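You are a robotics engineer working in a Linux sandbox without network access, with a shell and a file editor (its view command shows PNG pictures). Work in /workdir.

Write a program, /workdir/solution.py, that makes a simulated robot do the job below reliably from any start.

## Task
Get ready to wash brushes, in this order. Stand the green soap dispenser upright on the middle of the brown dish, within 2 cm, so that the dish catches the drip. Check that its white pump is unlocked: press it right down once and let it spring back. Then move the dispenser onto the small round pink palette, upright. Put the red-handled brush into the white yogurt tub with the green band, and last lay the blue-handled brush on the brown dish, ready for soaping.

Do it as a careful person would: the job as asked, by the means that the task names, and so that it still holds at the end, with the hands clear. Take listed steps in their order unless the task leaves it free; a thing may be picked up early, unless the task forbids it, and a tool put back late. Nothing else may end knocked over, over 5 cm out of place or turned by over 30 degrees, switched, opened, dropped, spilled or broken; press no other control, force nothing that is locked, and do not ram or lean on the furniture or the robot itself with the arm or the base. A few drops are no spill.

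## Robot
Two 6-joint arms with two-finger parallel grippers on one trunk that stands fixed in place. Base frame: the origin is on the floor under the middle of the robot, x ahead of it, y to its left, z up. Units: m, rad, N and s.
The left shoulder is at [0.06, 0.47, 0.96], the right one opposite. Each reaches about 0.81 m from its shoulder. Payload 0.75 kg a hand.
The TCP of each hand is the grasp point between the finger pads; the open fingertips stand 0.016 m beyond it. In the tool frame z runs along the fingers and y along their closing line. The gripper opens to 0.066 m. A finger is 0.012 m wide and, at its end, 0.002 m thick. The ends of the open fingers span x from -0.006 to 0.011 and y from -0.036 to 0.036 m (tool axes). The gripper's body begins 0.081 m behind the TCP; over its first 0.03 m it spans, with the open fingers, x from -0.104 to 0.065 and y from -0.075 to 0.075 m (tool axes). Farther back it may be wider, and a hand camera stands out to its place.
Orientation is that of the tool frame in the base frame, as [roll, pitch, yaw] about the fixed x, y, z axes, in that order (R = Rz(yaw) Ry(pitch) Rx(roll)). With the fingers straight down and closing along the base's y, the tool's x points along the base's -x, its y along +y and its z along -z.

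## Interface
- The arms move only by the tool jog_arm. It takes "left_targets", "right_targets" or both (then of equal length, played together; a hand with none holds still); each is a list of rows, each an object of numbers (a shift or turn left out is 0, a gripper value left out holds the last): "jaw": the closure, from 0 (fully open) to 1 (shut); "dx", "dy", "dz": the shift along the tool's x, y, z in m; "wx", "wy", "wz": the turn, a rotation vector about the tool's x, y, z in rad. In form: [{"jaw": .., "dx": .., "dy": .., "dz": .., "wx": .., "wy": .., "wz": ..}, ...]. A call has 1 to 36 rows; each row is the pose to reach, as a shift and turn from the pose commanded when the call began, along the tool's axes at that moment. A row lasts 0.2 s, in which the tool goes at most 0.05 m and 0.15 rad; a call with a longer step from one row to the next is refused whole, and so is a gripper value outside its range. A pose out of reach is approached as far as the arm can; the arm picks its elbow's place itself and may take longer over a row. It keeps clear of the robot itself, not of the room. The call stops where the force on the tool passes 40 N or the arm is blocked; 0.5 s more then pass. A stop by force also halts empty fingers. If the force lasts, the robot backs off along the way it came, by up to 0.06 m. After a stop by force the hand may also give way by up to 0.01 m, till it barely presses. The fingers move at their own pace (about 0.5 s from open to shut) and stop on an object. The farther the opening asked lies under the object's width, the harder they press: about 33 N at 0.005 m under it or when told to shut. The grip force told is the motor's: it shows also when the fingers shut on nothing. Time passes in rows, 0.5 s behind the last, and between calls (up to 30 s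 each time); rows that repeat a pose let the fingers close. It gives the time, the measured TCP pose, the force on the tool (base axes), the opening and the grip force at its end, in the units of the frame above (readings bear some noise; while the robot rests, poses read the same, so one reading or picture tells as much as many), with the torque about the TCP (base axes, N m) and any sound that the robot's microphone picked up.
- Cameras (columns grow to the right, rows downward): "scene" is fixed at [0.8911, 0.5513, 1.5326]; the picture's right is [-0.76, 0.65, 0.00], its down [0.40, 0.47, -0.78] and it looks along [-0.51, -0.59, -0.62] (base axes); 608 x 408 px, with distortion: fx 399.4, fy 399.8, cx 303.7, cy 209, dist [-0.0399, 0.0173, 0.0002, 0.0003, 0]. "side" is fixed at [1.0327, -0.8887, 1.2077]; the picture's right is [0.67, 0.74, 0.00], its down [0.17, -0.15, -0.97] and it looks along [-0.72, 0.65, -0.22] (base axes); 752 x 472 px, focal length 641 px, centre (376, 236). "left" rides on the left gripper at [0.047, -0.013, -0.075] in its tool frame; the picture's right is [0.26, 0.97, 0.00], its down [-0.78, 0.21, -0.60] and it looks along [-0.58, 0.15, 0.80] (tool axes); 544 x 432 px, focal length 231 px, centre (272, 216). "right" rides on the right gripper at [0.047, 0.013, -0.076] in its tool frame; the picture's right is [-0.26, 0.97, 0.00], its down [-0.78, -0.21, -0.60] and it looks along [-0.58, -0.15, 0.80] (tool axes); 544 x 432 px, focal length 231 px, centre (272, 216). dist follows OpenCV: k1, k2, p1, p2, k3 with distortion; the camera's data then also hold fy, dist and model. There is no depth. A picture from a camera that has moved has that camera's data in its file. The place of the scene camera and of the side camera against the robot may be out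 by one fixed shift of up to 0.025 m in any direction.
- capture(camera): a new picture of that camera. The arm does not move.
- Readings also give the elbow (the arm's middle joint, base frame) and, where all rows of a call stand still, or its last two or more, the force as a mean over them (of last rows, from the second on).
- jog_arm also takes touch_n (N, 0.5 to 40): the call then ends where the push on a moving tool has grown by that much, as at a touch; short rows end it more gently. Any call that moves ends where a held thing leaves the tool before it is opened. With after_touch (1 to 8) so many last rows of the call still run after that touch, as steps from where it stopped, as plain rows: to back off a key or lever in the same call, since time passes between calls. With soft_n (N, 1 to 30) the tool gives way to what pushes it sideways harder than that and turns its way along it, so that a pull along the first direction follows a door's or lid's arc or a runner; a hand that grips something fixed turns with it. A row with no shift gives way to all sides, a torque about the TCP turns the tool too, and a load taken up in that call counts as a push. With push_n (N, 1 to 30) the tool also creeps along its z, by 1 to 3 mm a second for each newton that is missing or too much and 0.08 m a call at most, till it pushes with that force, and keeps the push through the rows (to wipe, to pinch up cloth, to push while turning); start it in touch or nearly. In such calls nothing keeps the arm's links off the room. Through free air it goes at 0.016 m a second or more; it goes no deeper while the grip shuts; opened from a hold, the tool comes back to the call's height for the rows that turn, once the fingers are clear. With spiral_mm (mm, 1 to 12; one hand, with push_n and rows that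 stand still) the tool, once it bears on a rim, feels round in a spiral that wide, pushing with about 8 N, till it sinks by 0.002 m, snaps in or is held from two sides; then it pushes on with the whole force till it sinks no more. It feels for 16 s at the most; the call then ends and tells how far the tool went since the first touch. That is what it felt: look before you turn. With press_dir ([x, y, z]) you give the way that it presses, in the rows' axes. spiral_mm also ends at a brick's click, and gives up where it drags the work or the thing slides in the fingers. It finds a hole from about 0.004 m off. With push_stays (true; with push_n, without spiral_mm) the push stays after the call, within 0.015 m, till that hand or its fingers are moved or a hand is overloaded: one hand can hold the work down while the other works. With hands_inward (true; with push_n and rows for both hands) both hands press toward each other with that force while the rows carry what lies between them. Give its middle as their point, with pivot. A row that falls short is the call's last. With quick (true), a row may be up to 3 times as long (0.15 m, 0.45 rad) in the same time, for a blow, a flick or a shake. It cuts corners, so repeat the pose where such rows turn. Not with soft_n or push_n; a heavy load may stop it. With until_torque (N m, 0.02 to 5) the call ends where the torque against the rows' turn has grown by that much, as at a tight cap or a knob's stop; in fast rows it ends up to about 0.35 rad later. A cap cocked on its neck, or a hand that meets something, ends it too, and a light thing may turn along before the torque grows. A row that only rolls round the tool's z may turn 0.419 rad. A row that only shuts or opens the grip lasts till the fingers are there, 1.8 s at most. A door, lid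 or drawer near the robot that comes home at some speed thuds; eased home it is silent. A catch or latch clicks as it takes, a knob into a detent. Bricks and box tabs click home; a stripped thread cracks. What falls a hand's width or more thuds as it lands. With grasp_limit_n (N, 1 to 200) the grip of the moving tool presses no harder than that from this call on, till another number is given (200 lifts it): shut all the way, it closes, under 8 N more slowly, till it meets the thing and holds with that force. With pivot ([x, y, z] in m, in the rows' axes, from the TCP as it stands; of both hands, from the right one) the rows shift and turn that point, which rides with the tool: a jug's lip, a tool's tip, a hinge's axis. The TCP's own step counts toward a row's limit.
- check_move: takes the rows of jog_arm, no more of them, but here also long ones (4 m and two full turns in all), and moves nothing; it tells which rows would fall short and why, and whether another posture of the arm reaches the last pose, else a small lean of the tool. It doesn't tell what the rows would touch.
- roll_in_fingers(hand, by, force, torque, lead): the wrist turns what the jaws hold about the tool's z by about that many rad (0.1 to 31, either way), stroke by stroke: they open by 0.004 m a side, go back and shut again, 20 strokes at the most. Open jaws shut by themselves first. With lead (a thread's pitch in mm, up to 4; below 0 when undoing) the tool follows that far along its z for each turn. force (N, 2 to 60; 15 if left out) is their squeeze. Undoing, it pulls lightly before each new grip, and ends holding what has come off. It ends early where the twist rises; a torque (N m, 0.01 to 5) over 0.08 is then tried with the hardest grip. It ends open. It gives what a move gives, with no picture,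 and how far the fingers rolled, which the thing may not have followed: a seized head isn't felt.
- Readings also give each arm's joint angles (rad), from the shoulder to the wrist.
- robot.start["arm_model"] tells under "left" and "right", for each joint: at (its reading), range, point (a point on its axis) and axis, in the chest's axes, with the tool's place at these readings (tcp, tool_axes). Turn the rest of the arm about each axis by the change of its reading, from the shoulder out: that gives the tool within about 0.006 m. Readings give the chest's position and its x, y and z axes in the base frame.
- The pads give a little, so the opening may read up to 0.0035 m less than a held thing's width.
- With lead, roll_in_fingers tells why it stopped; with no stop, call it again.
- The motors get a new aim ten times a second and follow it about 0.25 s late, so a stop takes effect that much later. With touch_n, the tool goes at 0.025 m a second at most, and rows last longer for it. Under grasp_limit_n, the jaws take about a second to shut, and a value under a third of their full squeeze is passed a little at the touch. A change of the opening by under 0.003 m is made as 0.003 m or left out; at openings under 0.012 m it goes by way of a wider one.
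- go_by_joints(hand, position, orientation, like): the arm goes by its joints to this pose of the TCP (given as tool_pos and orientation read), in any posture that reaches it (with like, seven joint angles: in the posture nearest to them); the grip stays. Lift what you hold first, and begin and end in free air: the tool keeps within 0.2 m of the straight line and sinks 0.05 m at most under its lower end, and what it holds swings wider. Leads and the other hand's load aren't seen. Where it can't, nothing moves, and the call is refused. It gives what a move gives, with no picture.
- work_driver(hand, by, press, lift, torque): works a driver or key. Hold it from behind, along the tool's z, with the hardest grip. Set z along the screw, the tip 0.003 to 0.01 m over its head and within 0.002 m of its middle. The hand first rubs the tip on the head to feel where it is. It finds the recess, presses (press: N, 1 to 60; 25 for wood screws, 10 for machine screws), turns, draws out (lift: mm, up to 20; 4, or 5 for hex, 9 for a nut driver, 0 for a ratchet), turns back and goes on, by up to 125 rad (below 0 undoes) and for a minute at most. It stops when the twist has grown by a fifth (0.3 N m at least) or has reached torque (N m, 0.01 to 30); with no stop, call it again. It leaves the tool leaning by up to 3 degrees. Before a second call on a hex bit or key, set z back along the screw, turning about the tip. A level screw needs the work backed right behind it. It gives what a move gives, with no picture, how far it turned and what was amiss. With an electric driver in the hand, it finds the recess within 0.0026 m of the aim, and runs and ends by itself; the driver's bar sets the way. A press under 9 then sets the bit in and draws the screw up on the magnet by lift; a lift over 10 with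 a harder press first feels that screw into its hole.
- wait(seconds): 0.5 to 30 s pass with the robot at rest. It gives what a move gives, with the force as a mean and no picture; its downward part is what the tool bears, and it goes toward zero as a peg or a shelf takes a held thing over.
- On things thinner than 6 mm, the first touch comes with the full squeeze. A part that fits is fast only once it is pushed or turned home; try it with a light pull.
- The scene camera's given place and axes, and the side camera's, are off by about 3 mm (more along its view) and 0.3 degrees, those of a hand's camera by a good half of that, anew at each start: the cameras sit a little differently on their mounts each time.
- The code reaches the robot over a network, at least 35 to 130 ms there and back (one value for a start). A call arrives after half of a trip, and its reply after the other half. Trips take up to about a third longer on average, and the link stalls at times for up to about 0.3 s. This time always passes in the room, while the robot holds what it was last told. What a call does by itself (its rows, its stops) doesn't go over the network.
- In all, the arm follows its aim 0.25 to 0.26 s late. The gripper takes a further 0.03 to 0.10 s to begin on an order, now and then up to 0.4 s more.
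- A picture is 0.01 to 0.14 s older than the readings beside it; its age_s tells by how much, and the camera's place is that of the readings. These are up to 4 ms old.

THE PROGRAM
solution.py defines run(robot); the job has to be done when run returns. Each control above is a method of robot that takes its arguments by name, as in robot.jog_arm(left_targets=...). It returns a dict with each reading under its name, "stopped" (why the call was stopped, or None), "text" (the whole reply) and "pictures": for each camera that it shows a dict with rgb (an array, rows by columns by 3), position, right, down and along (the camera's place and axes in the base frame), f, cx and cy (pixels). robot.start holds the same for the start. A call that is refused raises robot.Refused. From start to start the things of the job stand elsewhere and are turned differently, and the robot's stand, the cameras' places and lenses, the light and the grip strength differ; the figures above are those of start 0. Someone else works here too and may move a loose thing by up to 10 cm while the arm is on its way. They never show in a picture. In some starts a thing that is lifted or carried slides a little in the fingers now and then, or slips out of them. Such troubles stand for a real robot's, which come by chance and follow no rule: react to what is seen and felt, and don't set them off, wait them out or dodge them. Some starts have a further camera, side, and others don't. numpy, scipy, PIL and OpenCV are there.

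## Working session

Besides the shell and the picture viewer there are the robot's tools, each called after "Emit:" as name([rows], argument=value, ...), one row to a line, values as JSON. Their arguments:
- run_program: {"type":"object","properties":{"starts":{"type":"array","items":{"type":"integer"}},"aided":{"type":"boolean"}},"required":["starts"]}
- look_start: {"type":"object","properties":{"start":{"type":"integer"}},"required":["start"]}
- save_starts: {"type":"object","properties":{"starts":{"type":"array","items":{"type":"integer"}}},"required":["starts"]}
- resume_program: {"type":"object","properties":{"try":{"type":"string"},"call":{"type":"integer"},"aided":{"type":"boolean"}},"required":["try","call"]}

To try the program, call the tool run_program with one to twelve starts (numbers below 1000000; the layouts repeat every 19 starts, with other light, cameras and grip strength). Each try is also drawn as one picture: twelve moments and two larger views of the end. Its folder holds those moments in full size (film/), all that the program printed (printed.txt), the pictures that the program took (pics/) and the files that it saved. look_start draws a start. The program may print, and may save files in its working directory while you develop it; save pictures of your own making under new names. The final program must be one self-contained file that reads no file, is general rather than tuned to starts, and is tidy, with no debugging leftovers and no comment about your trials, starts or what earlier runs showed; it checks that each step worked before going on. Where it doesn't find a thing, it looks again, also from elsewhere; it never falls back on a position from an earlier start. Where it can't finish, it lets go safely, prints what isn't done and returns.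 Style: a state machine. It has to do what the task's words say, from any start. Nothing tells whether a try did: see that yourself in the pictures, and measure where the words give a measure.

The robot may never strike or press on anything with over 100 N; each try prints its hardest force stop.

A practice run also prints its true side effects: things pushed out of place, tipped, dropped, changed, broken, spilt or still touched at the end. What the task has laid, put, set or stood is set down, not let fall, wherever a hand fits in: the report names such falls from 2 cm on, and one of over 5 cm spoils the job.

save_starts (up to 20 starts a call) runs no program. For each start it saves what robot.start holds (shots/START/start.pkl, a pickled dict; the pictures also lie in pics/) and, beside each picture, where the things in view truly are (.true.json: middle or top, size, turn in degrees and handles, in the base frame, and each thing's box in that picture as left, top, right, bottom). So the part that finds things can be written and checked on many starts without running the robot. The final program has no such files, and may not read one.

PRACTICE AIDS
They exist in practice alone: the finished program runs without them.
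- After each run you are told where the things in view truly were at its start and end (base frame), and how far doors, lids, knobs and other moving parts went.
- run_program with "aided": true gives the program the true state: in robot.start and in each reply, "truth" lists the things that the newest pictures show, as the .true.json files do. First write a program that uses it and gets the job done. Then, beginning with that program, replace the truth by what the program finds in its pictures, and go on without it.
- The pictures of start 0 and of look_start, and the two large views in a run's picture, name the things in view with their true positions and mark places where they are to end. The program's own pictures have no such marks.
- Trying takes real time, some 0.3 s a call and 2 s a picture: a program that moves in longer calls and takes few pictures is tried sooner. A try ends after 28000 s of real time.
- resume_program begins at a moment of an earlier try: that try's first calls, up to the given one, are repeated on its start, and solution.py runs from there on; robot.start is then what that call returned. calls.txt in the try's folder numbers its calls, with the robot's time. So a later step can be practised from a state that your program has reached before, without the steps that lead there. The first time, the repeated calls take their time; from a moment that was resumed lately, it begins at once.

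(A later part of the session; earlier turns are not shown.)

```bash
cd /workdir/dev; cat parts/p2_view.py parts/p3_arm.py
```

```text
# ---------------------------------------------------------------- pictures

def colour_maps(rgb):
    """For each colour of interest, how well each pixel matches it (0 to 1)."""
    hue, sat, val = cv2.split(cv2.cvtColor(rgb / np.float32(255), cv2.COLOR_RGB2HSV))

    def tint(low, high, soft):
        return ramp(np.abs((hue - (low + high) / 2 + 180) % 360 - 180), (high - low) / 2 + soft, (high - low) / 2)

    lit = ramp(val, 0.10, 0.18)
    return {
        'green': tint(90, 165, 20) * ramp(sat, 0.25, 0.42) * lit,
        'pink': tint(295, 335, 15) * ramp(sat, 0.15, 0.30) * ramp(val, 0.25, 0.35),
        'red': tint(-12, 10, 9) * ramp(sat, 0.42, 0.58) * ramp(val, 0.25, 0.35),
        'blue': tint(205, 240, 15) * ramp(sat, 0.25, 0.42) * ramp(val, 0.18, 0.28),
        'brown': tint(3, 26, 7) * ramp(sat, 0.12, 0.22) * ramp(sat, 0.82, 0.70) * ramp(val, 0.18, 0.28),
        'white': ramp(sat, 0.30, 0.18) * ramp(val, 0.30, 0.42),
        'grey': ramp(sat, 0.30, 0.18),
        'wood': tint(36, 60, 5) * ramp(sat, 0.15, 0.28) * ramp(val, 0.25, 0.38),
        'robot': ramp(val, 0.40, 0.30) * ramp(sat * val, 0.12, 0.07),
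    }


class View:
    """A picture and the camera's pose for it (axes: right, down, along)."""

    def __init__(self, camera, picture, arm=None):
        self.camera, self.q = camera, arm and arm.q
        self.rgb = cv2.GaussianBlur(np.asarray(picture['rgb'], np.float32), (0, 0), 0.6)
        self.colours = colour_maps(self.rgb)
        self.focal = np.array([picture['f'], picture.get('fy', picture['f'])])
        self.centre = np.array([picture['cx'], picture['cy']]) - 0.5
        self.distortion = np.array(picture.get('dist', np.zeros(5)), float)
        axes = np.column_stack([picture['right'], picture['down'], picture['along']])
        self.frame = pose(Rotation.from_matrix(axes).as_matrix(), picture['position'])
        self.mount = inverse(arm.read_tool()) @ self.frame if arm else self.frame
        for side in (1, -1) if arm else ():
            finger = apply(arm.read_tool(), finger_points(side, arm.width, FINGER[:, 0]))
            cv2.fillConvexPoly(self.colours['robot'], cv2.convexHull(self.project(finger).astype(np.int32)), 1.0)

    def _distort(self, x, y):
        k1, k2, p1, p2, k3 = self.distortion
        r = np.minimum(x * x + y * y, 3.0)
        gain = 1 + r * (k1 + r * (k2 + r * k3))
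        return np.stack([x * gain + 2 * p1 * x * y + p2 * (r + 2 * x * x),
                         y * gain + 2 * p2 * x * y + p1 * (r + 2 * y * y)], -1)

    def project(self, points):
        local = (points - self.frame[:3, 3]) @ self.frame[:3, :3]
        flat = np.clip(local[..., :2] / np.maximum(local[..., 2:], 1e-4), -8, 8)
        if self.distortion.any():
            flat = self._distort(flat[..., 0], flat[..., 1])
        return flat * self.focal + self.centre

    def rays(self, pixels):
        """Directions of pixels in the camera's own axes."""
        seen = flat = (pixels - self.centre) / self.focal
        for _ in range(6):
            flat = flat + seen - self._distort(flat[..., 0], flat[..., 1])
        return np.concatenate([flat, np.ones_like(flat[..., :1])], -1)

    def at_height(self, rays, z):
        directions = rays @ self.frame[:3, :3].T
        return self.frame[:3, 3] + directions * (z - self.frame[2, 3]) / np.minimum(directions[..., 2:], -1e-4)

    def shows(self, pixels):
        rows, columns = self.rgb.shape[:2]
        return ((pixels > 1) & (pixels < [columns - 2, rows - 2])).all(-1)

    @staticmethod
    def sample(image, pixels):
        """The image's values at a two-dimensional array of pixels."""
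        return cv2.remap(image, pixels.astype(np.float32), None, cv2.INTER_LINEAR, borderMode=cv2.BORDER_REPLICATE)

    def bare_table(self):
        """A mask of the pixels that show the table top, speckles included."""
        wood = (cv2.blur(self.colours['wood'] * (1 - self.colours['robot']), (5, 5)) > 0.6).astype(np.uint8)
        return cv2.morphologyEx(wood, cv2.MORPH_CLOSE, np.ones((5, 5), np.uint8))


# ---------------------------------------------------------------- calibration

class Calibration:
    """Finds the errors of the arms and cameras that make all pictures of the table top agree."""

    CELL = 0.002
    PATCH = 14
    MOST_VIEWS = 12
    SCENE_ERROR_SIZE = np.array([0.015] * 3 + [0.004] * 3)
    HEIGHT_ERROR_SIZE = 0.01
    PLAY = np.array([0.0004] * 3 + [0.0007] * 3)        # what the arm's model may miss in a single picture

    def __init__(self, kinematics):
        self.kinematics = kinematics
        self.scene_error = np.zeros(6)
        self.views, self.textures, self.plays, self.ties = [], [], [], []
        x, y = np.meshgrid(np.arange(*AREA[:2], self.CELL), np.arange(*AREA[2:], self.CELL), indexing='ij')
        self.grid = np.dstack([x, y, np.full_like(x, TABLE_Z)])
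        size = len(Kinematics.ERROR_SIZE)
        self.slots = {'scene': slice(0, 6), 'left': slice(6, 6 + size), 'right': slice(6 + size, 6 + 2 * size)}
        spread = np.diag(np.r_[self.SCENE_ERROR_SIZE, Kinematics.ERROR_SIZE, Kinematics.ERROR_SIZE] ** 2)
        heights = [2, 6 + 11, 6 + size + 11]
        spread[np.ix_(heights, heights)] += self.HEIGHT_ERROR_SIZE ** 2
        self.prior = np.linalg.inv(spread)

    def _errors(self, camera):
        return self.scene_error if camera == 'scene' else self.kinematics[camera].errors

    def camera_frame(self, view, errors=None):
        errors = self._errors(view.camera) if errors is None else errors
        if view.camera == 'scene':
            return nudged(view.mount, errors)
        return self.kinematics[view.camera].tool(view.q, errors) @ nudged(view.mount, errors[12:])

    def count(self, camera):
        return sum(view.camera == camera for view in self.views)

    def place(self, view, learn):
        """Set a picture's true pose. Pictures from a new posture of an arm also refine the calibration."""
        same = [old for old in self.views if old.camera == view.camera]
        if same and view.camera == 'scene':
            view.frame = same[0].frame
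        elif learn and len(same) < self.MOST_VIEWS and all(np.abs(old.q - view.q).max() > 0.15 for old in same):
            self.add(view)
        else:
            view.frame = self.camera_frame(view)

    def _texture(self, view):
        """The fine pattern of the table from above, where it is valid, each cell's pixel, and the pose used."""
        pixels = view.project(self.grid)
        offset = self.grid - view.frame[:3, 3]
        footprint = (offset @ view.frame[:3, 2]) ** 2 / view.focal[0] / (view.frame[2, 3] - TABLE_Z)
        bare = view.sample(cv2.erode(view.bare_table(), np.ones((5, 5), np.uint8)), pixels) > 0
        valid = (bare & view.shows(pixels) & (footprint < 0.008)).astype(np.float32)
        image = np.log(view.sample(view.rgb, pixels) + 40) * valid[..., None]
        fine, coarse = (cv2.GaussianBlur(image, (0, 0), s) / (cv2.GaussianBlur(valid, (0, 0), s)[..., None] + 1e-4)
                        for s in (0.7, 3.0))
        detail = (fine - coarse) * valid[..., None]
        power, axes = np.linalg.eigh(detail.reshape(-1, 3).T @ detail.reshape(-1, 3) / (valid.sum() + 1))
        detail = detail @ (axes / np.sqrt(power + 0.02 * power.max() + 1e-8) @ axes.T)
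        return np.tanh(detail / 2).astype(np.float32), valid, pixels.astype(np.float32), view.frame

    def _old_texture(self, index):
        if norm(gap(self.textures[index][3], self.views[index].frame)) > 0.002:
            self.textures[index] = self._texture(self.views[index])
        return self.textures[index]

    def _match(self, new, old, reach):
        """Pairs of pixels that show the same spot of the table."""
        half, rim = self.PATCH, self.PATCH + reach
        cover = np.minimum(*(cv2.blur(texture[1], (2 * half + 1,) * 2) for texture in (new, old)))
        padded = cv2.copyMakeBorder(old[0], rim, rim, rim, rim, cv2.BORDER_CONSTANT)
        energy = np.sqrt(cv2.blur((padded ** 2).sum(2), (2 * half + 1,) * 2) + 0.04) * (2 * half + 1)
        cells = (np.argwhere(cover[half:-half:half, half:-half:half] > 0.65) + 1) * half
        here, there = [], []
        for i, j in cells[::len(cells) // 200 + 1]:
            patch = new[0][i - half:i + half + 1, j - half:j + half + 1]
            score = cv2.matchTemplate(padded[i:i + 2 * rim + 1, j:j + 2 * rim + 1], patch, cv2.TM_CCORR)
            score /= energy[i + half:, j + half:][:2 * reach + 1, :2 * reach + 1] * (np.linalg.norm(patch) + 1e-6)
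            a, b = np.unravel_index(score.argmax(), score.shape)
            if score[a, b] > 0.3 and 0 < a < 2 * reach and 0 < b < 2 * reach:
                peak = [0.5 * (s[0] - s[2]) / (s[0] + s[2] - 2 * s[1] - 1e-9)
                        for s in (score[a, b - 1:b + 2], score[a - 1:a + 2, b])]
                here.append((j, i))
                there.append((j + b - reach + peak[0], i + a - reach + peak[1]))
        if len(here) < 14:
            return None
        here, there = np.float32(here), np.float32(there)
        good = cv2.findHomography(here, there, cv2.RANSAC, 0.7 + reach / 40)[1].ravel() > 0
        if good.sum() < max(14, 0.25 * len(here)):
            return None
        return View.sample(new[2], here[None, good])[0], View.sample(old[2], there[None, good])[0]

    def add(self, view):
        """Tie a picture to the earlier ones and fit all errors anew. Tells whether it could be tied."""
        view.frame = self.camera_frame(view)
        index, settled = len(self.views), len(self.ties)
        reaches = (45, 6, 4) if self.count(view.camera) == 0 else (20, 4) if self.count(view.camera) < 4 else (5,)
        self.views.append(view)
        self.plays.append(np.zeros(6))
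        for reach in reaches:
            texture = self._texture(view)
            overlaps = [(texture[1] * old[1]).sum() for old in self.textures]
            matches = [(k, self._match(texture, self._old_texture(k), reach)) for k in np.argsort(overlaps)[::-1][:4]]
            ties = [(index, view.rays(m[0]), k, self.views[k].rays(m[1])) for k, m in matches if m is not None]
            if not ties:
                break
            self.ties[settled:] = ties
            self._solve()
        if ties or index == 0:
            self.textures.append(texture)
            return True
        del self.views[index:], self.plays[index:], self.ties[settled:]
        self._solve()
        view.frame = self.camera_frame(view)
        return False

    def _spots(self, index, rays):
        """Where rays meet the table, how that changes with the camera's pose, and how uncertain it is."""
        view = self.views[index]
        spots = view.at_height(rays, TABLE_Z)
        arm = spots - view.frame[:3, 3]
        flatten = np.eye(3)[:2] - arm[:, :2, None] / arm[:, 2, None, None] * UP
        change = np.concatenate([flatten, np.cross(arm[:, None], flatten)], -1)
        per_pixel = flatten @ view.frame[:3, :2] * (arm @ view.frame[:3, 2] / view.focal[0])[:, None, None]
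        return spots[:, :2], change, per_pixel @ per_pixel.transpose(0, 2, 1) * 0.3 ** 2 + np.eye(2) * 0.0002 ** 2

    def _solve(self):
        shared, count = len(self.prior), len(self.views)
        prior = np.diag(np.r_[np.zeros(shared), np.tile(self.PLAY ** -2.0, count)])
        prior[:shared, :shared] = self.prior
        for tolerance in (300, 30, 3, 2):
            to_poses = np.hstack([np.zeros((6 * count, shared)), np.eye(6 * count)])
            for k, view in enumerate(self.views):
                errors, frame = self._errors(view.camera), self.camera_frame(view)
                to_poses[6 * k:6 * k + 6, self.slots[view.camera]] = np.transpose(
                    [gap(frame, self.camera_frame(view, errors + d)) / 1e-3 for d in np.eye(len(errors)) * 1e-3])
            normal, pull = np.zeros((6 * count, 6 * count)), np.zeros(6 * count)
            for a, rays_a, b, rays_b in self.ties:
                spots_a, change_a, spread_a = self._spots(a, rays_a)
                spots_b, change_b, spread_b = self._spots(b, rays_b)
                whiten = np.linalg.inv(np.linalg.cholesky(spread_a + spread_b))
                miss = (whiten @ (spots_a - spots_b)[..., None])[..., 0]
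                weight = (1 + (norm(miss) / tolerance) ** 2) ** -0.5
                rows = (whiten @ np.concatenate([change_a, -change_b], -1) * weight[:, None, None]).reshape(-1, 12)
                at = np.r_[6 * a:6 * a + 6, 6 * b:6 * b + 6]
                normal[np.ix_(at, at)] += rows.T @ rows
                pull[at] += rows.T @ (miss * weight[:, None]).ravel()
            state = np.concatenate([self._errors(camera) for camera in self.slots] + self.plays)
            state -= np.linalg.solve(to_poses.T @ normal @ to_poses + prior, to_poses.T @ pull + prior @ state)
            for camera, slot in self.slots.items():
                self._errors(camera)[:] = state[slot]
            self.plays = list(state[shared:].reshape(-1, 6))
            for view, play in zip(self.views, self.plays):
                view.frame = nudged(self.camera_frame(view), play)


# ---------------------------------------------------------------- moving the arms

class Link:
    """The robot's controls and its latest readings."""

    def __init__(self, robot):
        self.robot, self.readings = robot, dict(robot.start)

    def call(self, control, **arguments):
        reply = getattr(self.robot, control)(**arguments)
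        self.readings.update(reply)
        return reply


class Arm:
    """Drives one arm along paths of joint readings, leading each joint by what friction and sag take."""

    MAX_ROWS = 36
    LEARNING_RATE = np.array([0.2, 0.5, 0.4, 0.15, 0.3, 0.15])
    SHOULDER_LEADS = (-0.0038, -0.002)                              # further lead for each N m of the links' weight
    STIFFNESS = np.array([200, 195, 420, 70, 100, 50])              # N m for each rad of lead

    def __init__(self, link, hand):
        self.link, self.hand = link, hand
        self.kinematics = Kinematics(link.readings['arm_model'][hand], link.readings['chest position'])
        self.command, self.command_known = self.read_tool(), False
        # How far the command has to lead each joint when it moves down (first row) or up its range.
        self.leads = np.array([[-2.5, -11, -15, -2.5, -5, -3], [2.5, 10, 2, 2, 1.5, 3]]) / 1000
        self.rising = np.ones(6, int)
        self.load = 0.0                                             # the upward force that the tool is to exert
        self.side = np.sign(self.kinematics.shoulder[1])
        self.rest = np.array([-0.3 * self.side, -0.3, 1.6, 0, 1.5, 0])

    def reading(self, name):
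        return self.link.readings[f'{self.hand}_{name}']

    def read_tool(self):
        return pose(Rotation.from_euler('xyz', self.reading('orientation')).as_matrix(), self.reading('tool_pos'))

    @property
    def q(self):
        return self.kinematics.ideal_joints(self.read_tool(), self.reading('joint angles')[5] < 0)

    @property
    def tool(self):
        return self.kinematics.tool(self.q)

    @property
    def width(self):
        return self.reading('grip_width')

    def body(self):
        return self.kinematics.body(self.q, self.width)

    def send(self, commands, width=None):
        """Jog through commanded tool frames, split into as many rows and calls as they need."""
        jaw = {} if width is None else {'jaw': 1 - width / OPENING}
        frames = [self.command]
        for command in commands:
            last = frames[-1]
            step = gap(last, command)
            count = int(max(norm(step[:3]) / 0.048, norm(step[3:]) / 0.135)) + 1
            frames += [nudged(last, step * k / count) for k in range(1, count)] + [command]
        del frames[0]
        while frames:
            steps = [gap(np.eye(4), inverse(self.command) @ frame) for frame in frames[:self.MAX_ROWS]]
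            rows = [dict(zip(('dx', 'dy', 'dz', 'wx', 'wy', 'wz'), step.tolist()), **jaw)
                    for step in itertools.takewhile(lambda s: norm(s[3:]) < 1.5, steps)]
            reply = self.link.call('jog_arm', **{f'{self.hand}_targets': rows})
            self.command, frames = frames[len(rows) - 1], frames[len(rows):]
            if reply['stopped'] or 'out of reach' in reply['text']:
                self.command, self.command_known = self.read_tool(), False
                reason = reply['stopped'] or 'out of reach'
                raise (ForceStop if 'force on the tool' in reason else Setback)(reason)

    def _command_for(self, q):
        lead = self.leads[self.rising, range(6)] + self.load * self.kinematics.levers(q) / self.STIFFNESS
        lead[1] += self.SHOULDER_LEADS[self.rising[1]] * self.kinematics.loads(q)[0]
        return self.kinematics.chain(q + lead)[2]

    def synchronise(self):
        """Give the arm an absolute command for where it is, so that later relative ones are exact."""
        command = self._command_for(self.q)
        self.link.call('go_by_joints', hand=self.hand, position=command[:3, 3].tolist(),
                       orientation=Rotation.from_matrix(command[:3, :3]).as_euler('xyz').tolist(),
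                       like=list(self.reading('joint angles')))
        self.command, self.command_known = command, True

    def follow(self, path, pace=0.03, learn=True, width=None):
        """Move through joint readings, at most at pace (m a row). Only moves in free air may learn the leads.

        With the elbow nearly straight, friction alone reads as a large force and may stop the arm:
        it then goes on, as long as it gets further.
        """
        for attempts_left in reversed(range(10)):
            before = self.q
            try:
                self._glide(path, pace, width)
                break
            except ForceStop:
                if not attempts_left or self.q[2] > 1.2 or np.abs(self.q - before).max() < 0.003:
                    raise
                path, pace = path[min(norm(path - self.q).argmin() + 1, len(path) - 1):], min(pace, 0.02)
        if learn:
            self.leads[self.rising, range(6)] += np.clip(path[-1] - self.q, -0.012, 0.012) * self.LEARNING_RATE
            self.leads.sort(axis=0)

    def _glide(self, path, pace, width):
        if not self.command_known:
            self.synchronise()
        start = self.q
        path = np.vstack([start, path])
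        frames = [self.kinematics.chain(q)[2] for q in path]
        steps = np.array([gap(a, b) for a, b in zip(frames, frames[1:])])
        lengths = np.max([norm(steps[:, :3]), 0.25 * norm(steps[:, 3:]), 0.15 * np.abs(np.diff(path, axis=0)).max(1),
                          0.5 * np.abs(np.diff(path[:, 2])) * ramp(path[1:, 2], 1.3, 0.9)], 0)
        covered = np.r_[0, np.cumsum(lengths + 1e-6)]
        for count in itertools.count(2):
            speeds = np.minimum(1, np.minimum(np.arange(count) + 0.7, np.arange(count)[::-1] + 0.4) / 3)
            if speeds.sum() * pace >= covered[-1]:
                break
        rows = np.transpose([np.interp(np.cumsum(speeds) / speeds.sum() * covered[-1], covered, q) for q in path.T])
        commands, turning_point = [], start
        for q in rows:
            self.rising = np.where(np.abs(q - turning_point) > 0.001, q > turning_point, self.rising)
            turning_point = np.where(self.rising, np.maximum(q, turning_point), np.minimum(q, turning_point))
            commands.append(self._command_for(q))
        self.send(commands, width)

    def line(self, tool, pace=0.012, **options):
        """Move the tool straight to a frame."""
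        path = self.kinematics.line(self.tool, tool)
        if path is None:
            raise Setback(f'the {self.hand} arm has no straight way')
        self.follow(path[1:], pace, **options)

    def settle(self, tool, tolerance=0.0015, **options):
        """Move straight to a frame, and correct what is left sideways."""
        self.line(tool, **options)
        for _ in range(3):
            miss = gap(self.tool, tool)
            if norm(miss[:2]) < tolerance and abs(miss[2]) < 2 * tolerance and norm(miss[3:]) < 8 * tolerance:
                return
            self.line(tool)

    def grip(self, width):
        self.send([self.command] * 4, width)
```

```bash
cd /workdir/dev; cat parts/p4_things.py
```

```text
# ---------------------------------------------------------------- models of the things

def rings(*levels, count=40, power=2.0):
    """Points on level rings, each given as (height, radius) or (height, radius in x, radius in y)."""
    x, y = (np.sign(t) * np.abs(t) ** (2 / power) for t in (np.cos(around(count)), np.sin(around(count))))
    return np.vstack([np.c_[level[1] * x, level[-1] * y, np.full(count, level[0])] for level in levels])


def rod(*sections, power=2.0):
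    """Points on cross-sections along x, each given as (x, half width, half height)."""
    return rings(*sections, count=16, power=power)[:, [2, 0, 1]]


def outline(parts, frame, view):
    """Points along the visible edges of convex parts: places, pixels, outward normals and the part of each."""
    hulls, found = [], []
    for points, _ in parts:
        points = apply(frame, points)
        points = points[(points - view.frame[:3, 3]) @ view.frame[:3, 2] > 0.015]
        if len(points) < 8:
            return None
        pixels = view.project(points)
        corners = cv2.convexHull(pixels.astype(np.float32), returnPoints=False).ravel()
        corners = np.r_[corners, corners[0]]
        sides = np.diff(pixels[corners], axis=0)
        normals = sides[:, ::-1] * [1, -1] / (norm(sides)[:, None] + 1e-9)
        hulls.append((pixels[corners[:-1]], normals, norm(points.mean(0) - view.frame[:3, 3])))
        lengths = np.r_[0, np.cumsum(norm(sides))]
        count = int(np.clip(lengths[-1] / 2.5, 8, 110))
        at = np.interp((np.arange(count) + 0.5) / count * lengths[-1], lengths, np.arange(len(lengths)))
        side = np.minimum(at.astype(int), len(sides) - 1)
        share = (at - side)[:, None]
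        found.append((points[corners[side]] * (1 - share) + points[corners[side + 1]] * share, normals[side]))
    places, normals = (np.vstack(column) for column in zip(*found))
    owner = np.repeat(np.arange(len(parts)), [len(f[0]) for f in found])
    pixels = view.project(places)
    keep = view.shows(pixels + 3 * normals) & view.shows(pixels - 3 * normals)
    for k, (corners, sides, distance) in enumerate(hulls):
        inside = (((pixels + normals)[:, None] - corners) * sides).sum(-1).max(1) < 0
        hides = np.array([j != k and (distance < hulls[j][2] or parts[j][1][0] == parts[k][1][0])
                          for j in range(len(parts))])
        keep &= ~(inside & hides[owner])
    return (places[keep], pixels[keep], normals[keep], owner[keep]) if keep.sum() > 5 else None


def find_edges(parts, view, pixels, normals, owner, reach):
    """For each outline point: how far out the picture's edge lies, how sure that is, and if the robot hides it."""
    steps = np.arange(-np.ceil(reach) - 3, np.ceil(reach) + 3.1, 0.5)
    line = pixels[:, None] + steps[:, None] * normals[:, None]
    profile = view.sample(view.rgb, line)
    slope = norm(profile[:, 7:-5] - profile[:, 5:-7])
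    match = np.zeros_like(slope)
    for k in np.unique(owner):
        mine = [view.sample(view.colours[colour], line[owner == k]) for colour in parts[k][1]]
        inner = np.array([np.maximum(m[:, 2:-10], m[:, 4:-8]) for m in mine])
        outer = np.array([(m[:, 10:-2] + m[:, 12:]) / 2 for m in mine])
        match[owner == k] = (inner * (1 - outer)).max(0) * (1 - 0.6 * outer.max(0))
    match *= ramp(slope, 4, 12)
    merit = match * slope * np.exp(-0.7 * (steps[6:-6] / reach) ** 2)
    merit[:, 1:-1] *= (slope[:, 1:-1] >= slope[:, :-2]) & (slope[:, 1:-1] >= slope[:, 2:])
    best, rows = merit[:, 1:-1].argmax(1) + 1, np.arange(len(merit))
    before, peak, after = (slope[rows, best + k] for k in (-1, 0, 1))
    offsets = steps[6:-6][best] + 0.25 * np.clip((before - after) / (before + after - 2 * peak - 1e-6), -1, 1)
    robot = view.sample(view.colours['robot'], line)
    sure = match[rows, best] * (merit[rows, best] > 0) * (1 - 0.7 * robot[rows, best + 11])
    return offsets, sure, robot[:, len(steps) // 2 - 3] > 0.5


Fit = collections.namedtuple('Fit', 'frame grade')


class Thing:
    """A thing of the job: its shape for seeing and for keeping clear, and where it was last seen."""

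    GOOD_GRADE = 0.7
    SLID = (0.02, 0.02, 0.001, 0.005, 0.005, 0.15)      # slack of a fit when the thing may have been pushed along
    name = ''
    parts = ()                  # convex point sets with their colours
    probes = ()                 # for the search: (points, colours, weight[, cap])
    solids = ()                 # upright prisms with round ends: (middle x, half length, radius, bottom, top)
    hollow = None               # (radius, floor) of the room inside
    wall = None                 # (radius, height) of what hides other things
    rests = (np.eye(4),)        # the ways it may rest on the table
    turns = 1                   # how many headings to try in a search
    slack = (0.02, 0.02, 0.001, 0.003, 0.003, 0.001)    # slack of a fit after a search

    def __init__(self, others):
        self.others = others
        self.frame, self.seen = None, False

    @property
    def place(self):
        return self.frame[:3, 3]

    def skin(self):
        return np.vstack([rings((z, radius), count=8) + (x, 0, 0) for middle, half, radius, bottom, top in self.solids
                          for x in np.linspace(middle - half, middle + half, int(half / 0.012) + 1)
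                          for z in np.linspace(bottom, top, int((top - bottom) / 0.04) + 2)])

    def distance(self, points):
        """From each point to the thing's surface."""
        x, y, z = np.moveaxis(apply(inverse(self.frame), points), -1, 0)
        gaps = np.array([(np.hypot(np.maximum(np.abs(x - middle) - half, 0), y) - radius,
                          np.maximum(bottom - z, z - top)) for middle, half, radius, bottom, top in self.solids])
        outer = (np.linalg.norm(np.maximum(gaps, 0), axis=1) + np.minimum(gaps.max(1), 0)).min(0)
        if self.hollow:
            return np.maximum(outer, np.minimum(self.hollow[0] - np.hypot(x, y), z - self.hollow[1]))
        return outer

    def hidden(self, points, view):
        """Which points lie behind the wall of another thing."""
        hidden = np.zeros(points.shape[:-1], bool)
        sight = view.frame[:3, 3] - points
        for other in self.others:
            if other is not self and other.wall and other.frame is not None and other.frame[2, 2] > 0.9:
                radius, height = other.wall
                start = points - other.place
                level = sight[..., :2] * np.clip((height - start[..., 2:]) / np.maximum(sight[..., 2:], 1e-4), 0, 1)
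                start = start[..., :2]
                nearest = np.clip(-(start * level).sum(-1) / (norm(level) ** 2 + 1e-9), 0, 1)[..., None]
                hidden |= (norm(start + nearest * level) < radius) & (np.maximum(norm(start), norm(start + level)) > radius)
        return hidden

    def visible(self, points, view):
        """The pixels of points, and how far each is in plain sight."""
        pixels = view.project(points)
        return pixels, (view.shows(pixels) & ~self.hidden(points, view)) * (1 - view.sample(view.colours['robot'], pixels))

    def likeness(self, frames, views, probes=None):
        """For each of many poses, how well the colours in the pictures fit the thing."""
        total = np.zeros(len(frames))
        for points, colours, weight, *cap in probes or self.probes:
            places = points @ frames[:, :3, :3].transpose(0, 2, 1) + frames[:, None, :3, 3]
            matched, seen = 0.0, 0.0
            for view in views:
                pixels, visible = self.visible(places, view)
                match = np.max([view.sample(view.colours[colour], pixels) for colour in colours], axis=0)
                matched, seen = matched + (match * visible).mean(1), seen + visible.mean(1)
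            total += np.minimum(weight * matched / np.maximum(seen, 0.7), min(cap, default=1))
        return total

    def fit_outline(self, parts, guess, views, slack, about=None):
        """The pose near a guess that best explains the edges, and the share of the outline that was found.

        slack is how far the pose may shift and turn, in the axes of about or else in the base axes.
        """
        about = pose(place=guess[:3, 3]) if about is None else about
        motion = np.kron(np.eye(2), about[:3, :3].T)
        motion[:3, 3:] = about[:3, :3].T @ np.cross(np.eye(3), about[:3, 3] - guess[:3, 3]).T
        frame, prior = guess, motion.T @ np.diag(np.asarray(slack) ** -2.0) @ motion
        for reach in (0.014, 0.008, 0.004, 0.002, 0.002):
            normal, pull, found, looked = prior.copy(), prior @ gap(frame, guess), 0.0, 8.0
            for view in views:
                edge = outline(parts, frame, view)
                if edge is None:
                    continue
                places, pixels, normals, owner = edge
                scale = view.focal[0] / np.median((places - view.frame[:3, 3]) @ view.frame[:3, 2])
                span = np.clip(reach * scale, 2.5, 45)
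                offsets, sure, covered = find_edges(parts, view, pixels, normals, owner, span)
                shown = ~covered & ~self.hidden(places, view)
                by_shift = ((view.project(places + np.eye(3)[:, None] * 1e-4) - pixels) * normals).sum(-1).T / 1e-4
                rows = np.hstack([by_shift, np.cross(places - frame[:3, 3], by_shift)])
                noise = np.hypot(0.5, 0.0005 * scale)
                weight = sure * shown / (1 + (offsets / max(span / 3, noise)) ** 2) / noise ** 2
                weight *= min(0.5, 15 / (sure[shown].sum() + 1))
                normal += rows.T @ (rows * weight[:, None])
                pull += rows.T @ (offsets * weight)
                found += ((sure > 0.15) & (np.abs(offsets) < 2.5 * noise) & shown).sum()
                looked += shown.sum()
            frame = nudged(frame, np.linalg.solve(normal, pull))
        return frame, found / looked

    def fit(self, guess, views, slack, about=None):
        """The pose near a guess, with a grade for how well it fits (about 1 when well)."""
        frame, share = self.fit_outline(self.parts, guess, views, slack, about)
        return Fit(frame, 0.6 * share + 0.6 * self.likeness(frame[None], views)[0])

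    def best_fit(self, frames, views, slack, about=None):
        """The best fit from the few of many poses that look most like the thing."""
        scores = np.concatenate([self.likeness(frames[k:k + 5000], views) for k in range(0, len(frames), 5000)] or [[]])
        guesses = []
        for k in np.argsort(-scores)[:600]:
            if len(guesses) < 5 and scores[k] > 0.3 and all(apart(frames[k], guess, 0.05) > 0.025 for guess in guesses):
                guesses.append(frames[k])
        fits = [self.fit(guess, views, slack, about) for guess in guesses]
        return max(fits, key=lambda fit: fit.grade, default=Fit(None, 0))

    def candidates(self, views):
        """Poses on the table at which the thing's main colour shows."""
        spots = np.mgrid[AREA[0] + 0.05:AREA[1] - 0.1:0.008, AREA[2] + 0.05:AREA[3] - 0.05:0.008].reshape(2, -1).T
        middle, found = self.probes[0][0].mean(0), []
        for rest in self.rests:
            rest = shifted(rest, TABLE_Z * UP - apply(rest, middle) * [1, 1, 0])
            frames = np.tile(rest, (len(spots), 1, 1))
            frames[:, :2, 3] += spots
            key = [(middle[None], self.probes[0][1], 1)] if self.turns > 1 else self.probes[:1]
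            likely = spots[self.likeness(frames, views, key) > 0.3]
            for yaw in around(self.turns):
                found.append(np.tile(pose(rot_z(yaw)) @ rest, (len(likely), 1, 1)))
                found[-1][:, :2, 3] += likely
        return np.concatenate(found)

    def find(self, views, slack=SLID, within=0.13):
        """Look for the thing where it was; if that place is in sight and the thing is not there, round about."""
        fit, in_sight = Fit(None, 0), True
        if self.frame is not None:
            fit = self.fit(self.frame, views, slack)
            points = apply(self.frame, self.probes[0][0])[None]
            in_sight = sum(self.visible(points, view)[1].mean() for view in views) > 0.5
        if fit.grade < self.GOOD_GRADE + 0.1 and in_sight:
            frames = self.candidates(views)
            if self.frame is not None:
                frames = frames[norm(frames[:, :2, 3] - self.place[:2]) < within]
            other = self.best_fit(frames, views, self.slack)
            fit = other if other.grade > fit.grade + 0.05 else fit
        self.seen = fit.grade >= self.GOOD_GRADE
        if self.seen:
            self.frame = fit.frame
        return fit.grade

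    def find_in_hand(self, views, tool):
        """Look for the thing between the fingers, where it may have slid or swung."""
        slack = (0.01, 0.002, 0.01, 0.02, 0.15, 0.02)
        fit = self.fit(self.frame, views, slack, tool)
        if fit.grade < self.GOOD_GRADE + 0.2:
            hold, slides = inverse(tool) @ self.frame, np.linspace(-0.04, 0.04, 11)
            frames = [tool @ pose(rot_y(swing), (x, 0, z)) @ hold
                      for swing in np.linspace(-1.2, 1.2, 31) for x in slides for z in slides]
            other = self.best_fit(np.array(frames), views, slack, tool)
            fit = other if other.grade > fit.grade + 0.05 else fit
        self.seen = fit.grade >= self.GOOD_GRADE
        if self.seen:
            self.frame = fit.frame
        return fit.grade


class Dish(Thing):
    name = 'brown dish'
    FLOOR, RIM = 0.007, 0.026
    parts = [(rings((.0235, .0647)), ('brown',))]
    probes = [(rings((.023, .054), (.023, .035), count=14), ('brown',), 0.85),
              (rings((.02, .085), count=16), ('brown',), -0.7), (rings((.02, .085), count=16), ('wood',), 0.25)]
    solids = [(0, 0, .065, 0, RIM)]
    hollow = (.052, .016)


class Palette(Thing):
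    name = 'pink palette'
    FLOOR = RIM = 0.012
    parts = [(rings((0, .043), (.0115, .05)), ('pink',))]
    probes = [(rings((.01, .044), (.01, .03), count=12), ('pink',), 1), (rings((.01, .065), count=12), ('pink',), -1)]
    solids = [(0, 0, .05, 0, RIM)]


class Tub(Thing):
    name = 'yogurt tub'
    FLOOR, RIM = 0.004, 0.128
    parts = [(rings((.004, .0445), (.022, .0458)), ('green',)), (rings((.121, .056), (.127, .056)), ('white',))]
    probes = [(rings((RIM, .047), (RIM, .03), count=12), ('grey',), 0.7), (rings((RIM, .072), count=16), ('grey',), -0.3),
              (rings((.08, .02), count=6), ('green',), -0.7), (rings((.013, .045), count=24), ('green',), 1.4, 0.45)]
    solids = [(0, 0, .056, 0, RIM)]
    hollow = (.046, FLOOR)
    wall = (.054, RIM)


Grasp = collections.namedtuple('Grasp', 'tool cost')        # the tool's pose in the frame of the thing


class Dispenser(Thing):
    """Its frame stands on the middle of its base, with x along the spout."""

    name = 'soap dispenser'
    COLLAR, TOP, STROKE = 0.1247, 0.165, 0.013
    width, opening, weight = 0.031, OPENING, 3.0
    parts = [(np.vstack([rings((0, .0335, .0205), (.001, .0355, .0225), (.006, .0375, .0245), (.0703, .0385, .0255),
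                               (.0803, .036, .0228), power=2.7),
                         rings((.0903, .0297, .0192), power=2.35), rings((.1003, .02, .0155), (.1093, .0115))]),
              ('green', 'white')),
             (rings((.1176, width / 2), (.1318, width / 2), count=24), ('white',)),
             (np.array([(x, side * y, z) for z in (.1553, .1633) for side in (1, -1)
                        for x, y in ((-.011, .0065), (-.007, .011), (.0075, .011), (.038, .0045))]), ('white',))]
    probes = [(rings((.08, .028, .016), (.095, .014, .01), count=8), ('green',), 0.55),
              (rings((.015, .03, .017), (.045, .03, .017), count=8), ('green', 'white'), 0.25),
              (np.array([(0, 0, COLLAR), (0, 0, .16), (.015, 0, .16), (.03, 0, .16)]), ('white',), 0.25),
              (rings((.07, .055, .043), count=12), ('green',), -0.15)]
    solids = [(0, .014, .025, 0, .085), (0, .01, .019, .085, .1), (0, 0, .016, .1, .135), (.015, .015, .01, .153, TOP)]
    wall = (.035, .1)
    rests = [np.eye(4)] + [pose(rot_x(side * np.pi / 2), (0, 0, .025)) for side in (1, -1)]
    turns = 24
    slack = (0.02, 0.02, 0.006, 0.06, 0.06, 0.3)

    def pump_is_up(self, views):
        halfway = self.frame @ pose(place=-self.STROKE / 2 * UP)
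        head, _ = self.fit_outline(self.parts[2:], halfway, views, (0.001, 0.001, 0.01, 0.005, 0.005, 0.1))
        return head[2, 3] > halfway[2, 3] - 0.001

    def grasps(self):
        """By the collar, from every side on which the fingers miss the spout."""
        return [Grasp(pose(pointing(yaw * DEG, pitch * DEG), self.COLLAR * UP), abs(pitch - 20) / 50 + max(0, abs(yaw) - 90) / 100)
                for pitch, widest in ((10, 105), (20, 90), (30, 75), (42, 60))
                for yaw in [*range(-widest, widest + 1, 15), 180]]


class Brush(Thing):
    """Its frame lies at its middle, with x toward the bristles."""

    HALF, RADIUS = 0.1, 0.006
    width, opening, weight = 0.013, 0.036, 0.0
    solids = [(-.025, .069, .007, -RADIUS, RADIUS), (.075, .013, .013, -RADIUS, RADIUS)]
    rests = [pose(place=(0, 0, RADIUS)), pose(place=(0, 0, RADIUS + Dish.RIM))]
    turns = 72
    slack = (0.02, 0.02, 0.006, 0.06, 0.06, 0.3)

    def __init__(self, others, colour):
        def line(start, end, count, y=0.0):
            return np.linspace((start, y, 0), (end, y, 0), count)

        super().__init__(others)
        self.name = f'{colour} brush'
        self.parts = [(rod((-self.HALF, .0057, .005), (.05, .0073, .0057), power=2.6), (colour,)),
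                      (rod((.05, .011, .004), (.071, .0118, .0038), power=8), ('white',))]
        self.probes = [(line(-.092, .042, 12), (colour,), 0.8), (line(.057, .065, 2), ('white',), 0.25),
                       (np.vstack([line(-.09, .04, 6, y) for y in (-.017, .017)]), (colour,), -0.4),
                       (line(.06, .095, 4), (colour,), -0.5), (line(-.13, -.112, 2), (colour,), -0.15)]

    def grasps(self):
        """Across the handle from above, leaning along it, with the fingertips level with its under side."""
        found = []
        for x, yaw, pitch in itertools.product((-.087, -.07, -.035, -.015, 0, .025), (0, np.pi), (56, 66, 78, 90, 102)):
            axes = pointing(yaw, pitch * DEG)
            lowest = min(axes[2] @ FINGERTIP, axes[2] @ (FINGER[-1, 1], 0, FINGERTIP[2]))
            back = (-self.RADIUS - lowest) / axes[2, 2]
            found.append(Grasp(pose(axes, (x, 0, 0) + back * axes[:, 2]), 150 * x ** 2 + ((pitch - 88) / 35) ** 2))
        return found
```

```bash
cd /workdir/dev; cat parts/p5_plan.py
```

```text
# ---------------------------------------------------------------- planning

class Room:
    """What the arms have to keep clear of: the table, the things of the job and whatever else stands there."""

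    CELL = 0.01
    LEVELS = 28

    def __init__(self, things):
        self.things = things
        self.cells = np.moveaxis(np.mgrid[AREA[0]:AREA[1]:self.CELL, AREA[2]:AREA[3]:self.CELL, TABLE_Z:TABLE_Z + 1][..., 0], 0, -1)
        self.table = np.zeros(self.cells.shape[:2], bool)
        self.clutter_gap = np.ones(self.table.shape + (self.LEVELS,))

    def map_clutter(self, views):
        """Space is free where a camera has seen bare table through it."""
        masks = [view.bare_table() for view in views]

        def free(points):
            pixels = [view.project(points) for view in views]
            return np.any([view.shows(at) & (view.sample(mask, at) > 0) for view, mask, at in zip(views, masks, pixels)], 0)

        bare = free(self.cells)
        corners = cv2.convexHull(np.argwhere(ndimage.binary_opening(bare, np.ones((6, 6))))[:, ::-1].astype(np.int32))
        self.table = cv2.fillConvexPoly(np.zeros(bare.shape, np.uint8), corners, 1) > 0
        unknown = np.all([thing.distance(self.cells) > 0.015 for thing in self.things], 0)
        covered = ndimage.binary_opening(self.table & unknown & ~bare, np.ones((4, 4)))
        solid = np.zeros(self.clutter_gap.shape, bool)
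        if covered.any():
            columns = self.cells[covered][:, None] + np.arange(self.LEVELS)[:, None] * self.CELL * UP
            solid[covered] = np.cumsum(free(columns), axis=1) == 0
            self.clutter_gap = (ndimage.distance_transform_edt(~solid) - 1.5) * self.CELL

    def _look_up(self, grid, points):
        index = np.round((points - self.cells[0, 0]) / self.CELL).astype(int)[..., :grid.ndim]
        return grid[tuple(np.moveaxis(np.clip(index, 0, np.array(grid.shape) - 1), -1, 0))]

    def gaps(self, points, ignored=()):
        """From each point to the nearest thing that stands on the table."""
        return np.min([self._look_up(self.clutter_gap, points)] +
                      [thing.distance(points) for thing in self.things if thing not in ignored and thing.frame is not None], 0)

    def clearance(self, spheres, ignored=()):
        """The least free room round each set of spheres. Fingertips may just reach the table."""
        points = spheres[..., :3]
        return (np.minimum(self.gaps(points, ignored), points[..., 2] - TABLE_Z + 0.006) - spheres[..., 3]).min(-1)

    def has_space(self, thing, frame):
        skin = apply(frame, thing.skin)
        return self._look_up(self.table, skin - (0.02, 0, 0)).all() and self.gaps(skin, [thing]).min() > 0.025


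Goal = collections.namedtuple('Goal', 'frame cost')
Plan = collections.namedtuple('Plan', 'arm grasp approach carry goal retreat')


class Planner:
    """Chooses arms, grasps and paths. Paths are arrays of joint readings."""

    RESERVE = 0.17                                          # joint range kept for corrections after a closer look
    EASY_RESERVE = np.array([.2, .2, .65, .2, .2, .2])      # the same, with the elbow well bent
    STAND_OFF = 0.07

    def __init__(self, arms, room):
        self.arms, self.room = arms, room

    def clearance(self, arm, path, width, ignored=()):
        """For each posture, the least free room to the table, the things and the other arm."""
        bodies = np.array([arm.kinematics.body(q, width) for q in path])
        other = self.arms[OTHER[arm.hand]].body()
        return np.minimum(self.room.clearance(bodies, ignored), [self.between(body, other) - 0.02 for body in bodies])

    @staticmethod
    def between(spheres, others):
        return (cdist(spheres[:, :3], others[:, :3]) - spheres[:, 3:] - others[:, 3]).min()

    @staticmethod
    def strain(arm, q):
        return 2 * np.exp(-arm.kinematics.margins(q) / 0.25).sum() + 20 * max(0, 1.1 - q[2]) ** 2

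    def transit(self, arm, goal):
        """A free path for the empty hand, or None."""
        def raised(q, angle):
            return q - (0, angle, 0, 0, 0, 0)

        start, fallback = arm.q, None
        routes = [[]] + [[raised(start, a), raised(goal, b)] for a, b in ((.12, .12), (0, .3), (.3, 0), (.3, .3), (.5, .5))]
        for route in routes + [[raised(start, 0.3), arm.rest, raised(goal, 0.3)], [arm.rest]]:
            stops = [start, *route, goal]
            path = np.vstack([np.linspace(a, b, int(np.abs((b - a) * [1, 1, 1, .4, .4, .25]).max() / 0.04) + 2)
                              for a, b in zip(stops, stops[1:])])
            room = self.clearance(arm, path, OPENING)
            way = np.r_[0, np.cumsum(norm(np.diff([arm.kinematics.tool(q)[:3, 3] for q in path], axis=0)))]
            wanted = np.minimum(0.025, np.minimum(room[0] + 0.15 * way, room[-1] + 0.15 * (way[-1] - way)) - 0.004)
            if (room >= wanted).all():
                return path
            if fallback is None and (room >= np.minimum(wanted, 0.005)).all():
                fallback = path
        return fallback

    def way_out(self, arm, tool, width, thing, reserve):
        """The straight path back from a tool frame at a thing, and its cost; or None."""
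        path = arm.kinematics.line(tool, shifted(tool, -self.STAND_OFF * tool[:3, 2]), reserve)
        if path is None or (arm.kinematics.margins(path[0]) < reserve).any():
            return None
        bodies = np.array([arm.kinematics.body(q, width) for q in path])
        if self.room.clearance(bodies, [thing]).min() < (0 if np.any(reserve) else -0.003):
            return None
        room = (self.room.gaps(bodies[..., :3], [thing]) - bodies[..., 3]).min()
        return path, max(self.strain(arm, q) for q in path) + 1.5 * ramp(room, 0.015, 0)

    def carry(self, arm, thing, grasp, start, end, reserve):
        """A low path that takes the held thing from one posture to just above another, and its cost."""
        kinematics, hold = arm.kinematics, inverse(grasp)
        first, last = kinematics.tool(start), kinematics.tool(end)
        skin = apply(hold, thing.skin)
        margins = 0.012 + 0.05 * norm(skin)
        across = last[:3, 3] - first[:3, 3]
        shares = np.linspace(0, 1, int(max(norm(across) / 0.02, np.abs(end - start).max() / 0.12)) + 2)
        options = []
        for bow in (0, 0.07, -0.07, 0.15, -0.15):
            tools = []
            for share in shares:
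                axes = kinematics.tool(start + share * (end - start))[:3, :3]
                upward = axes @ (first[2, :3] + share * (last[2, :3] - first[2, :3]))
                hinge = np.cross(upward, UP)
                tool = pose(rot_of(hinge / (norm(hinge) + 1e-9) * np.arctan2(norm(hinge), upward[2])) @ axes,
                            first[:3, 3] + share * across + bow * np.sin(np.pi * share) * rot_z(heading(across))[:, 1])
                tool[2, 3] -= apply(tool, skin)[:, 2].min() - TABLE_Z
                spheres = np.vstack([np.c_[skin, margins], hand_spheres(thing.width) + (0, 0, 0, 0.005)])
                while (lack := -self.room.clearance(np.c_[apply(tool, spheres[:, :3]), spheres[:, 3]], [thing])) > 0:
                    tool[2, 3] += max(lack, 0.004) + 1e-4
                tools.append(tool)
            tools = np.array(tools)
            heights = np.array([apply(tool, skin)[:, 2].min() for tool in tools])
            rows_apart = np.abs(np.subtract.outer(range(len(tools)), range(len(tools))))
            tools[:, 2, 3] += (heights - 0.015 * np.maximum(rows_apart - 1, 0)).max(1) - heights
            rise, over = kinematics.line(first, tools[0]), kinematics.track(tools, np.maximum(reserve - 0.08, 0))
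            if rise is not None and over is not None and kinematics.line(tools[-1], last) is not None:
                climb = max(0, heights.max() - max(heights[0], heights[-1]) - 0.02)
                options.append((20 * climb + 2 * abs(bow) + max(self.strain(arm, q) for q in over), np.vstack([rise, over])))
                if climb < 0.02:
                    break
        return min(options, key=lambda option: option[0], default=(np.inf, None))

    def pickups(self, thing, frame, reserve):
        """The ways to take a thing that lies at a frame, as (cost, arm, grasp, approach)."""
        found = []
        for arm, grasp in itertools.product(self.arms.values(), thing.grasps):
            if way := self.way_out(arm, frame @ grasp.tool, thing.opening, thing, reserve):
                found.append((grasp.cost + way[1], arm, grasp.tool, way[0][::-1]))
        return found

    def delivery(self, thing, pickups, goals, reserve):
        """The best plan that joins one of the pickups to one of the goals, or None."""
        options = []
        for (cost, arm, grasp, approach), goal in itertools.product(pickups, goals):
            q = arm.kinematics.joints(goal.frame @ grasp)
            if (arm.kinematics.margins(q) >= reserve).all():
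                cost += goal.cost + 0.15 * np.abs(q - approach[-1]).sum()
                options.append((cost + self.strain(arm, q), cost, Plan(arm, grasp, approach, None, goal.frame, None)))
        reachable = []
        for _, cost, plan in sorted(options, key=lambda option: option[0]):
            if way := self.way_out(plan.arm, plan.goal @ plan.grasp, thing.opening, thing, reserve):
                reachable.append((cost + way[1], plan._replace(retreat=way[0])))
            if len(reachable) == 40:
                break
        complete = []
        for cost, plan in sorted(reachable, key=lambda option: option[0]):
            extra, carry = self.carry(plan.arm, thing, plan.grasp, plan.approach[-1], plan.retreat[0], reserve)
            if carry is not None:
                complete.append((cost + extra, plan._replace(carry=carry)))
            if len(complete) == 12 or extra < 1:
                break
        return min(complete, key=lambda option: option[0], default=(0, None))[1]

    def free_spots(self, thing, near):
        """For each free place on the table, nearest first, the goals that set the thing down there."""
        spots = np.mgrid[0.34:0.7:0.04, -0.4:0.41:0.04, TABLE_Z:TABLE_Z + 1].reshape(3, -1).T
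        for spot in spots[np.argsort(norm(spots[:, :2] - near[:2]))]:
            frames = [pose(rot_z(yaw), spot) @ thing.rests[0] for yaw in around(12)]
            if goals := [Goal(frame, 0) for frame in frames if self.room.has_space(thing, frame)]:
                yield goals

    def stopover(self, thing, pickups, goals, reserve):
        """A plan that sets the thing down where a second grasp, by either hand, can take it to a goal."""
        if not pickups or not any(self.pickups(thing, goal.frame, reserve + 0.03) for goal in goals):
            return None
        for spot in itertools.islice(self.free_spots(thing, np.array([0.42, 0.3 * thing.place[1]])), 30):
            onward = []
            for frame, _ in spot:
                again = self.pickups(thing, frame, reserve + 0.03)
                if len(again) > 2 and self.delivery(thing, again, goals, reserve + 0.03):
                    onward.append(Goal(frame, 5 / len(again)))
            if plan := self.delivery(thing, pickups, onward, reserve):
                return plan
        return None

    def transfer(self, thing, goals):
        """A plan that brings the thing to a goal or on its way there, and whether it goes all the way."""
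        for reserve in (self.EASY_RESERVE, self.RESERVE):
            pickups = self.pickups(thing, thing.frame, reserve)
            if plan := self.delivery(thing, pickups, goals, reserve):
                return plan, True
            if plan := self.stopover(thing, pickups, goals, reserve):
                return plan, False
        raise Setback(f'no way was found to move the {thing.name}')

    def press(self, dispenser):
        """The best plan that sets shut fingertips on the pump."""
        options = []
        for arm, yaw, pitch in itertools.product(self.arms.values(), around(24), (20, 30, 40, 50)):
            grasp = pose(pointing(yaw, pitch * DEG), dispenser.TOP * UP) @ pose(place=-FINGERTIP)
            pressed = arm.kinematics.joints(shifted(dispenser.frame @ grasp, -0.05 * UP))
            way = self.way_out(arm, shifted(dispenser.frame @ grasp, 0.012 * UP), 0, dispenser, 2 * self.RESERVE)
            if way and arm.kinematics.margins(pressed).min() > 2 * self.RESERVE:
                give = np.abs(arm.kinematics.levers(pressed) / arm.STIFFNESS)[3:].sum()
                options.append((way[1] + abs(pitch - 30) / 40 + 300 * give,
                                Plan(arm, grasp, way[0][::-1], way[0][:1], dispenser.frame, way[0])))
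        if not options:
            raise Setback('no way was found to press the pump')
        return min(options, key=lambda option: option[0])[1]

    def lookout(self, plan, target):
        """A path for the idle arm to where it sees a point of the other's work without being in its way."""
        arm = self.arms[OTHER[plan.arm.hand]]
        sweep = np.vstack([plan.arm.kinematics.body(q, 0)[-30:] for q in np.vstack([plan.approach, plan.carry, plan.retreat])[::2]])
        working = plan.arm.kinematics.body(plan.carry[-1], 0)
        facing = heading(target - arm.kinematics.shoulder)
        for distance, turn, pitch in itertools.product((0.32, 0.4, 0.5), (0, 25, -25, 50, -50), (40, 28, 55)):
            sight = pointing(facing + turn * DEG, pitch * DEG)[:, 2]
            tool = pose(pointing(facing + turn * DEG, (pitch + 18) * DEG), target - distance * sight) @ pose(place=-CAMERA)
            q = arm.kinematics.joints(tool)
            ray = np.c_[target - np.linspace(0.08, distance, 12)[:, None] * sight, np.full(12, 0.02)]
            if (arm.kinematics.margins(q).min() > self.RESERVE and self.clearance(arm, [q], OPENING)[0] > 0.04
                    and self.between(arm.kinematics.body(q, OPENING), sweep) > 0.07
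                    and min(self.between(ray, working), self.room.clearance(ray)) > 0
                    and (path := self.transit(arm, q)) is not None):
                return path
        return self.transit(arm, arm.rest)
```

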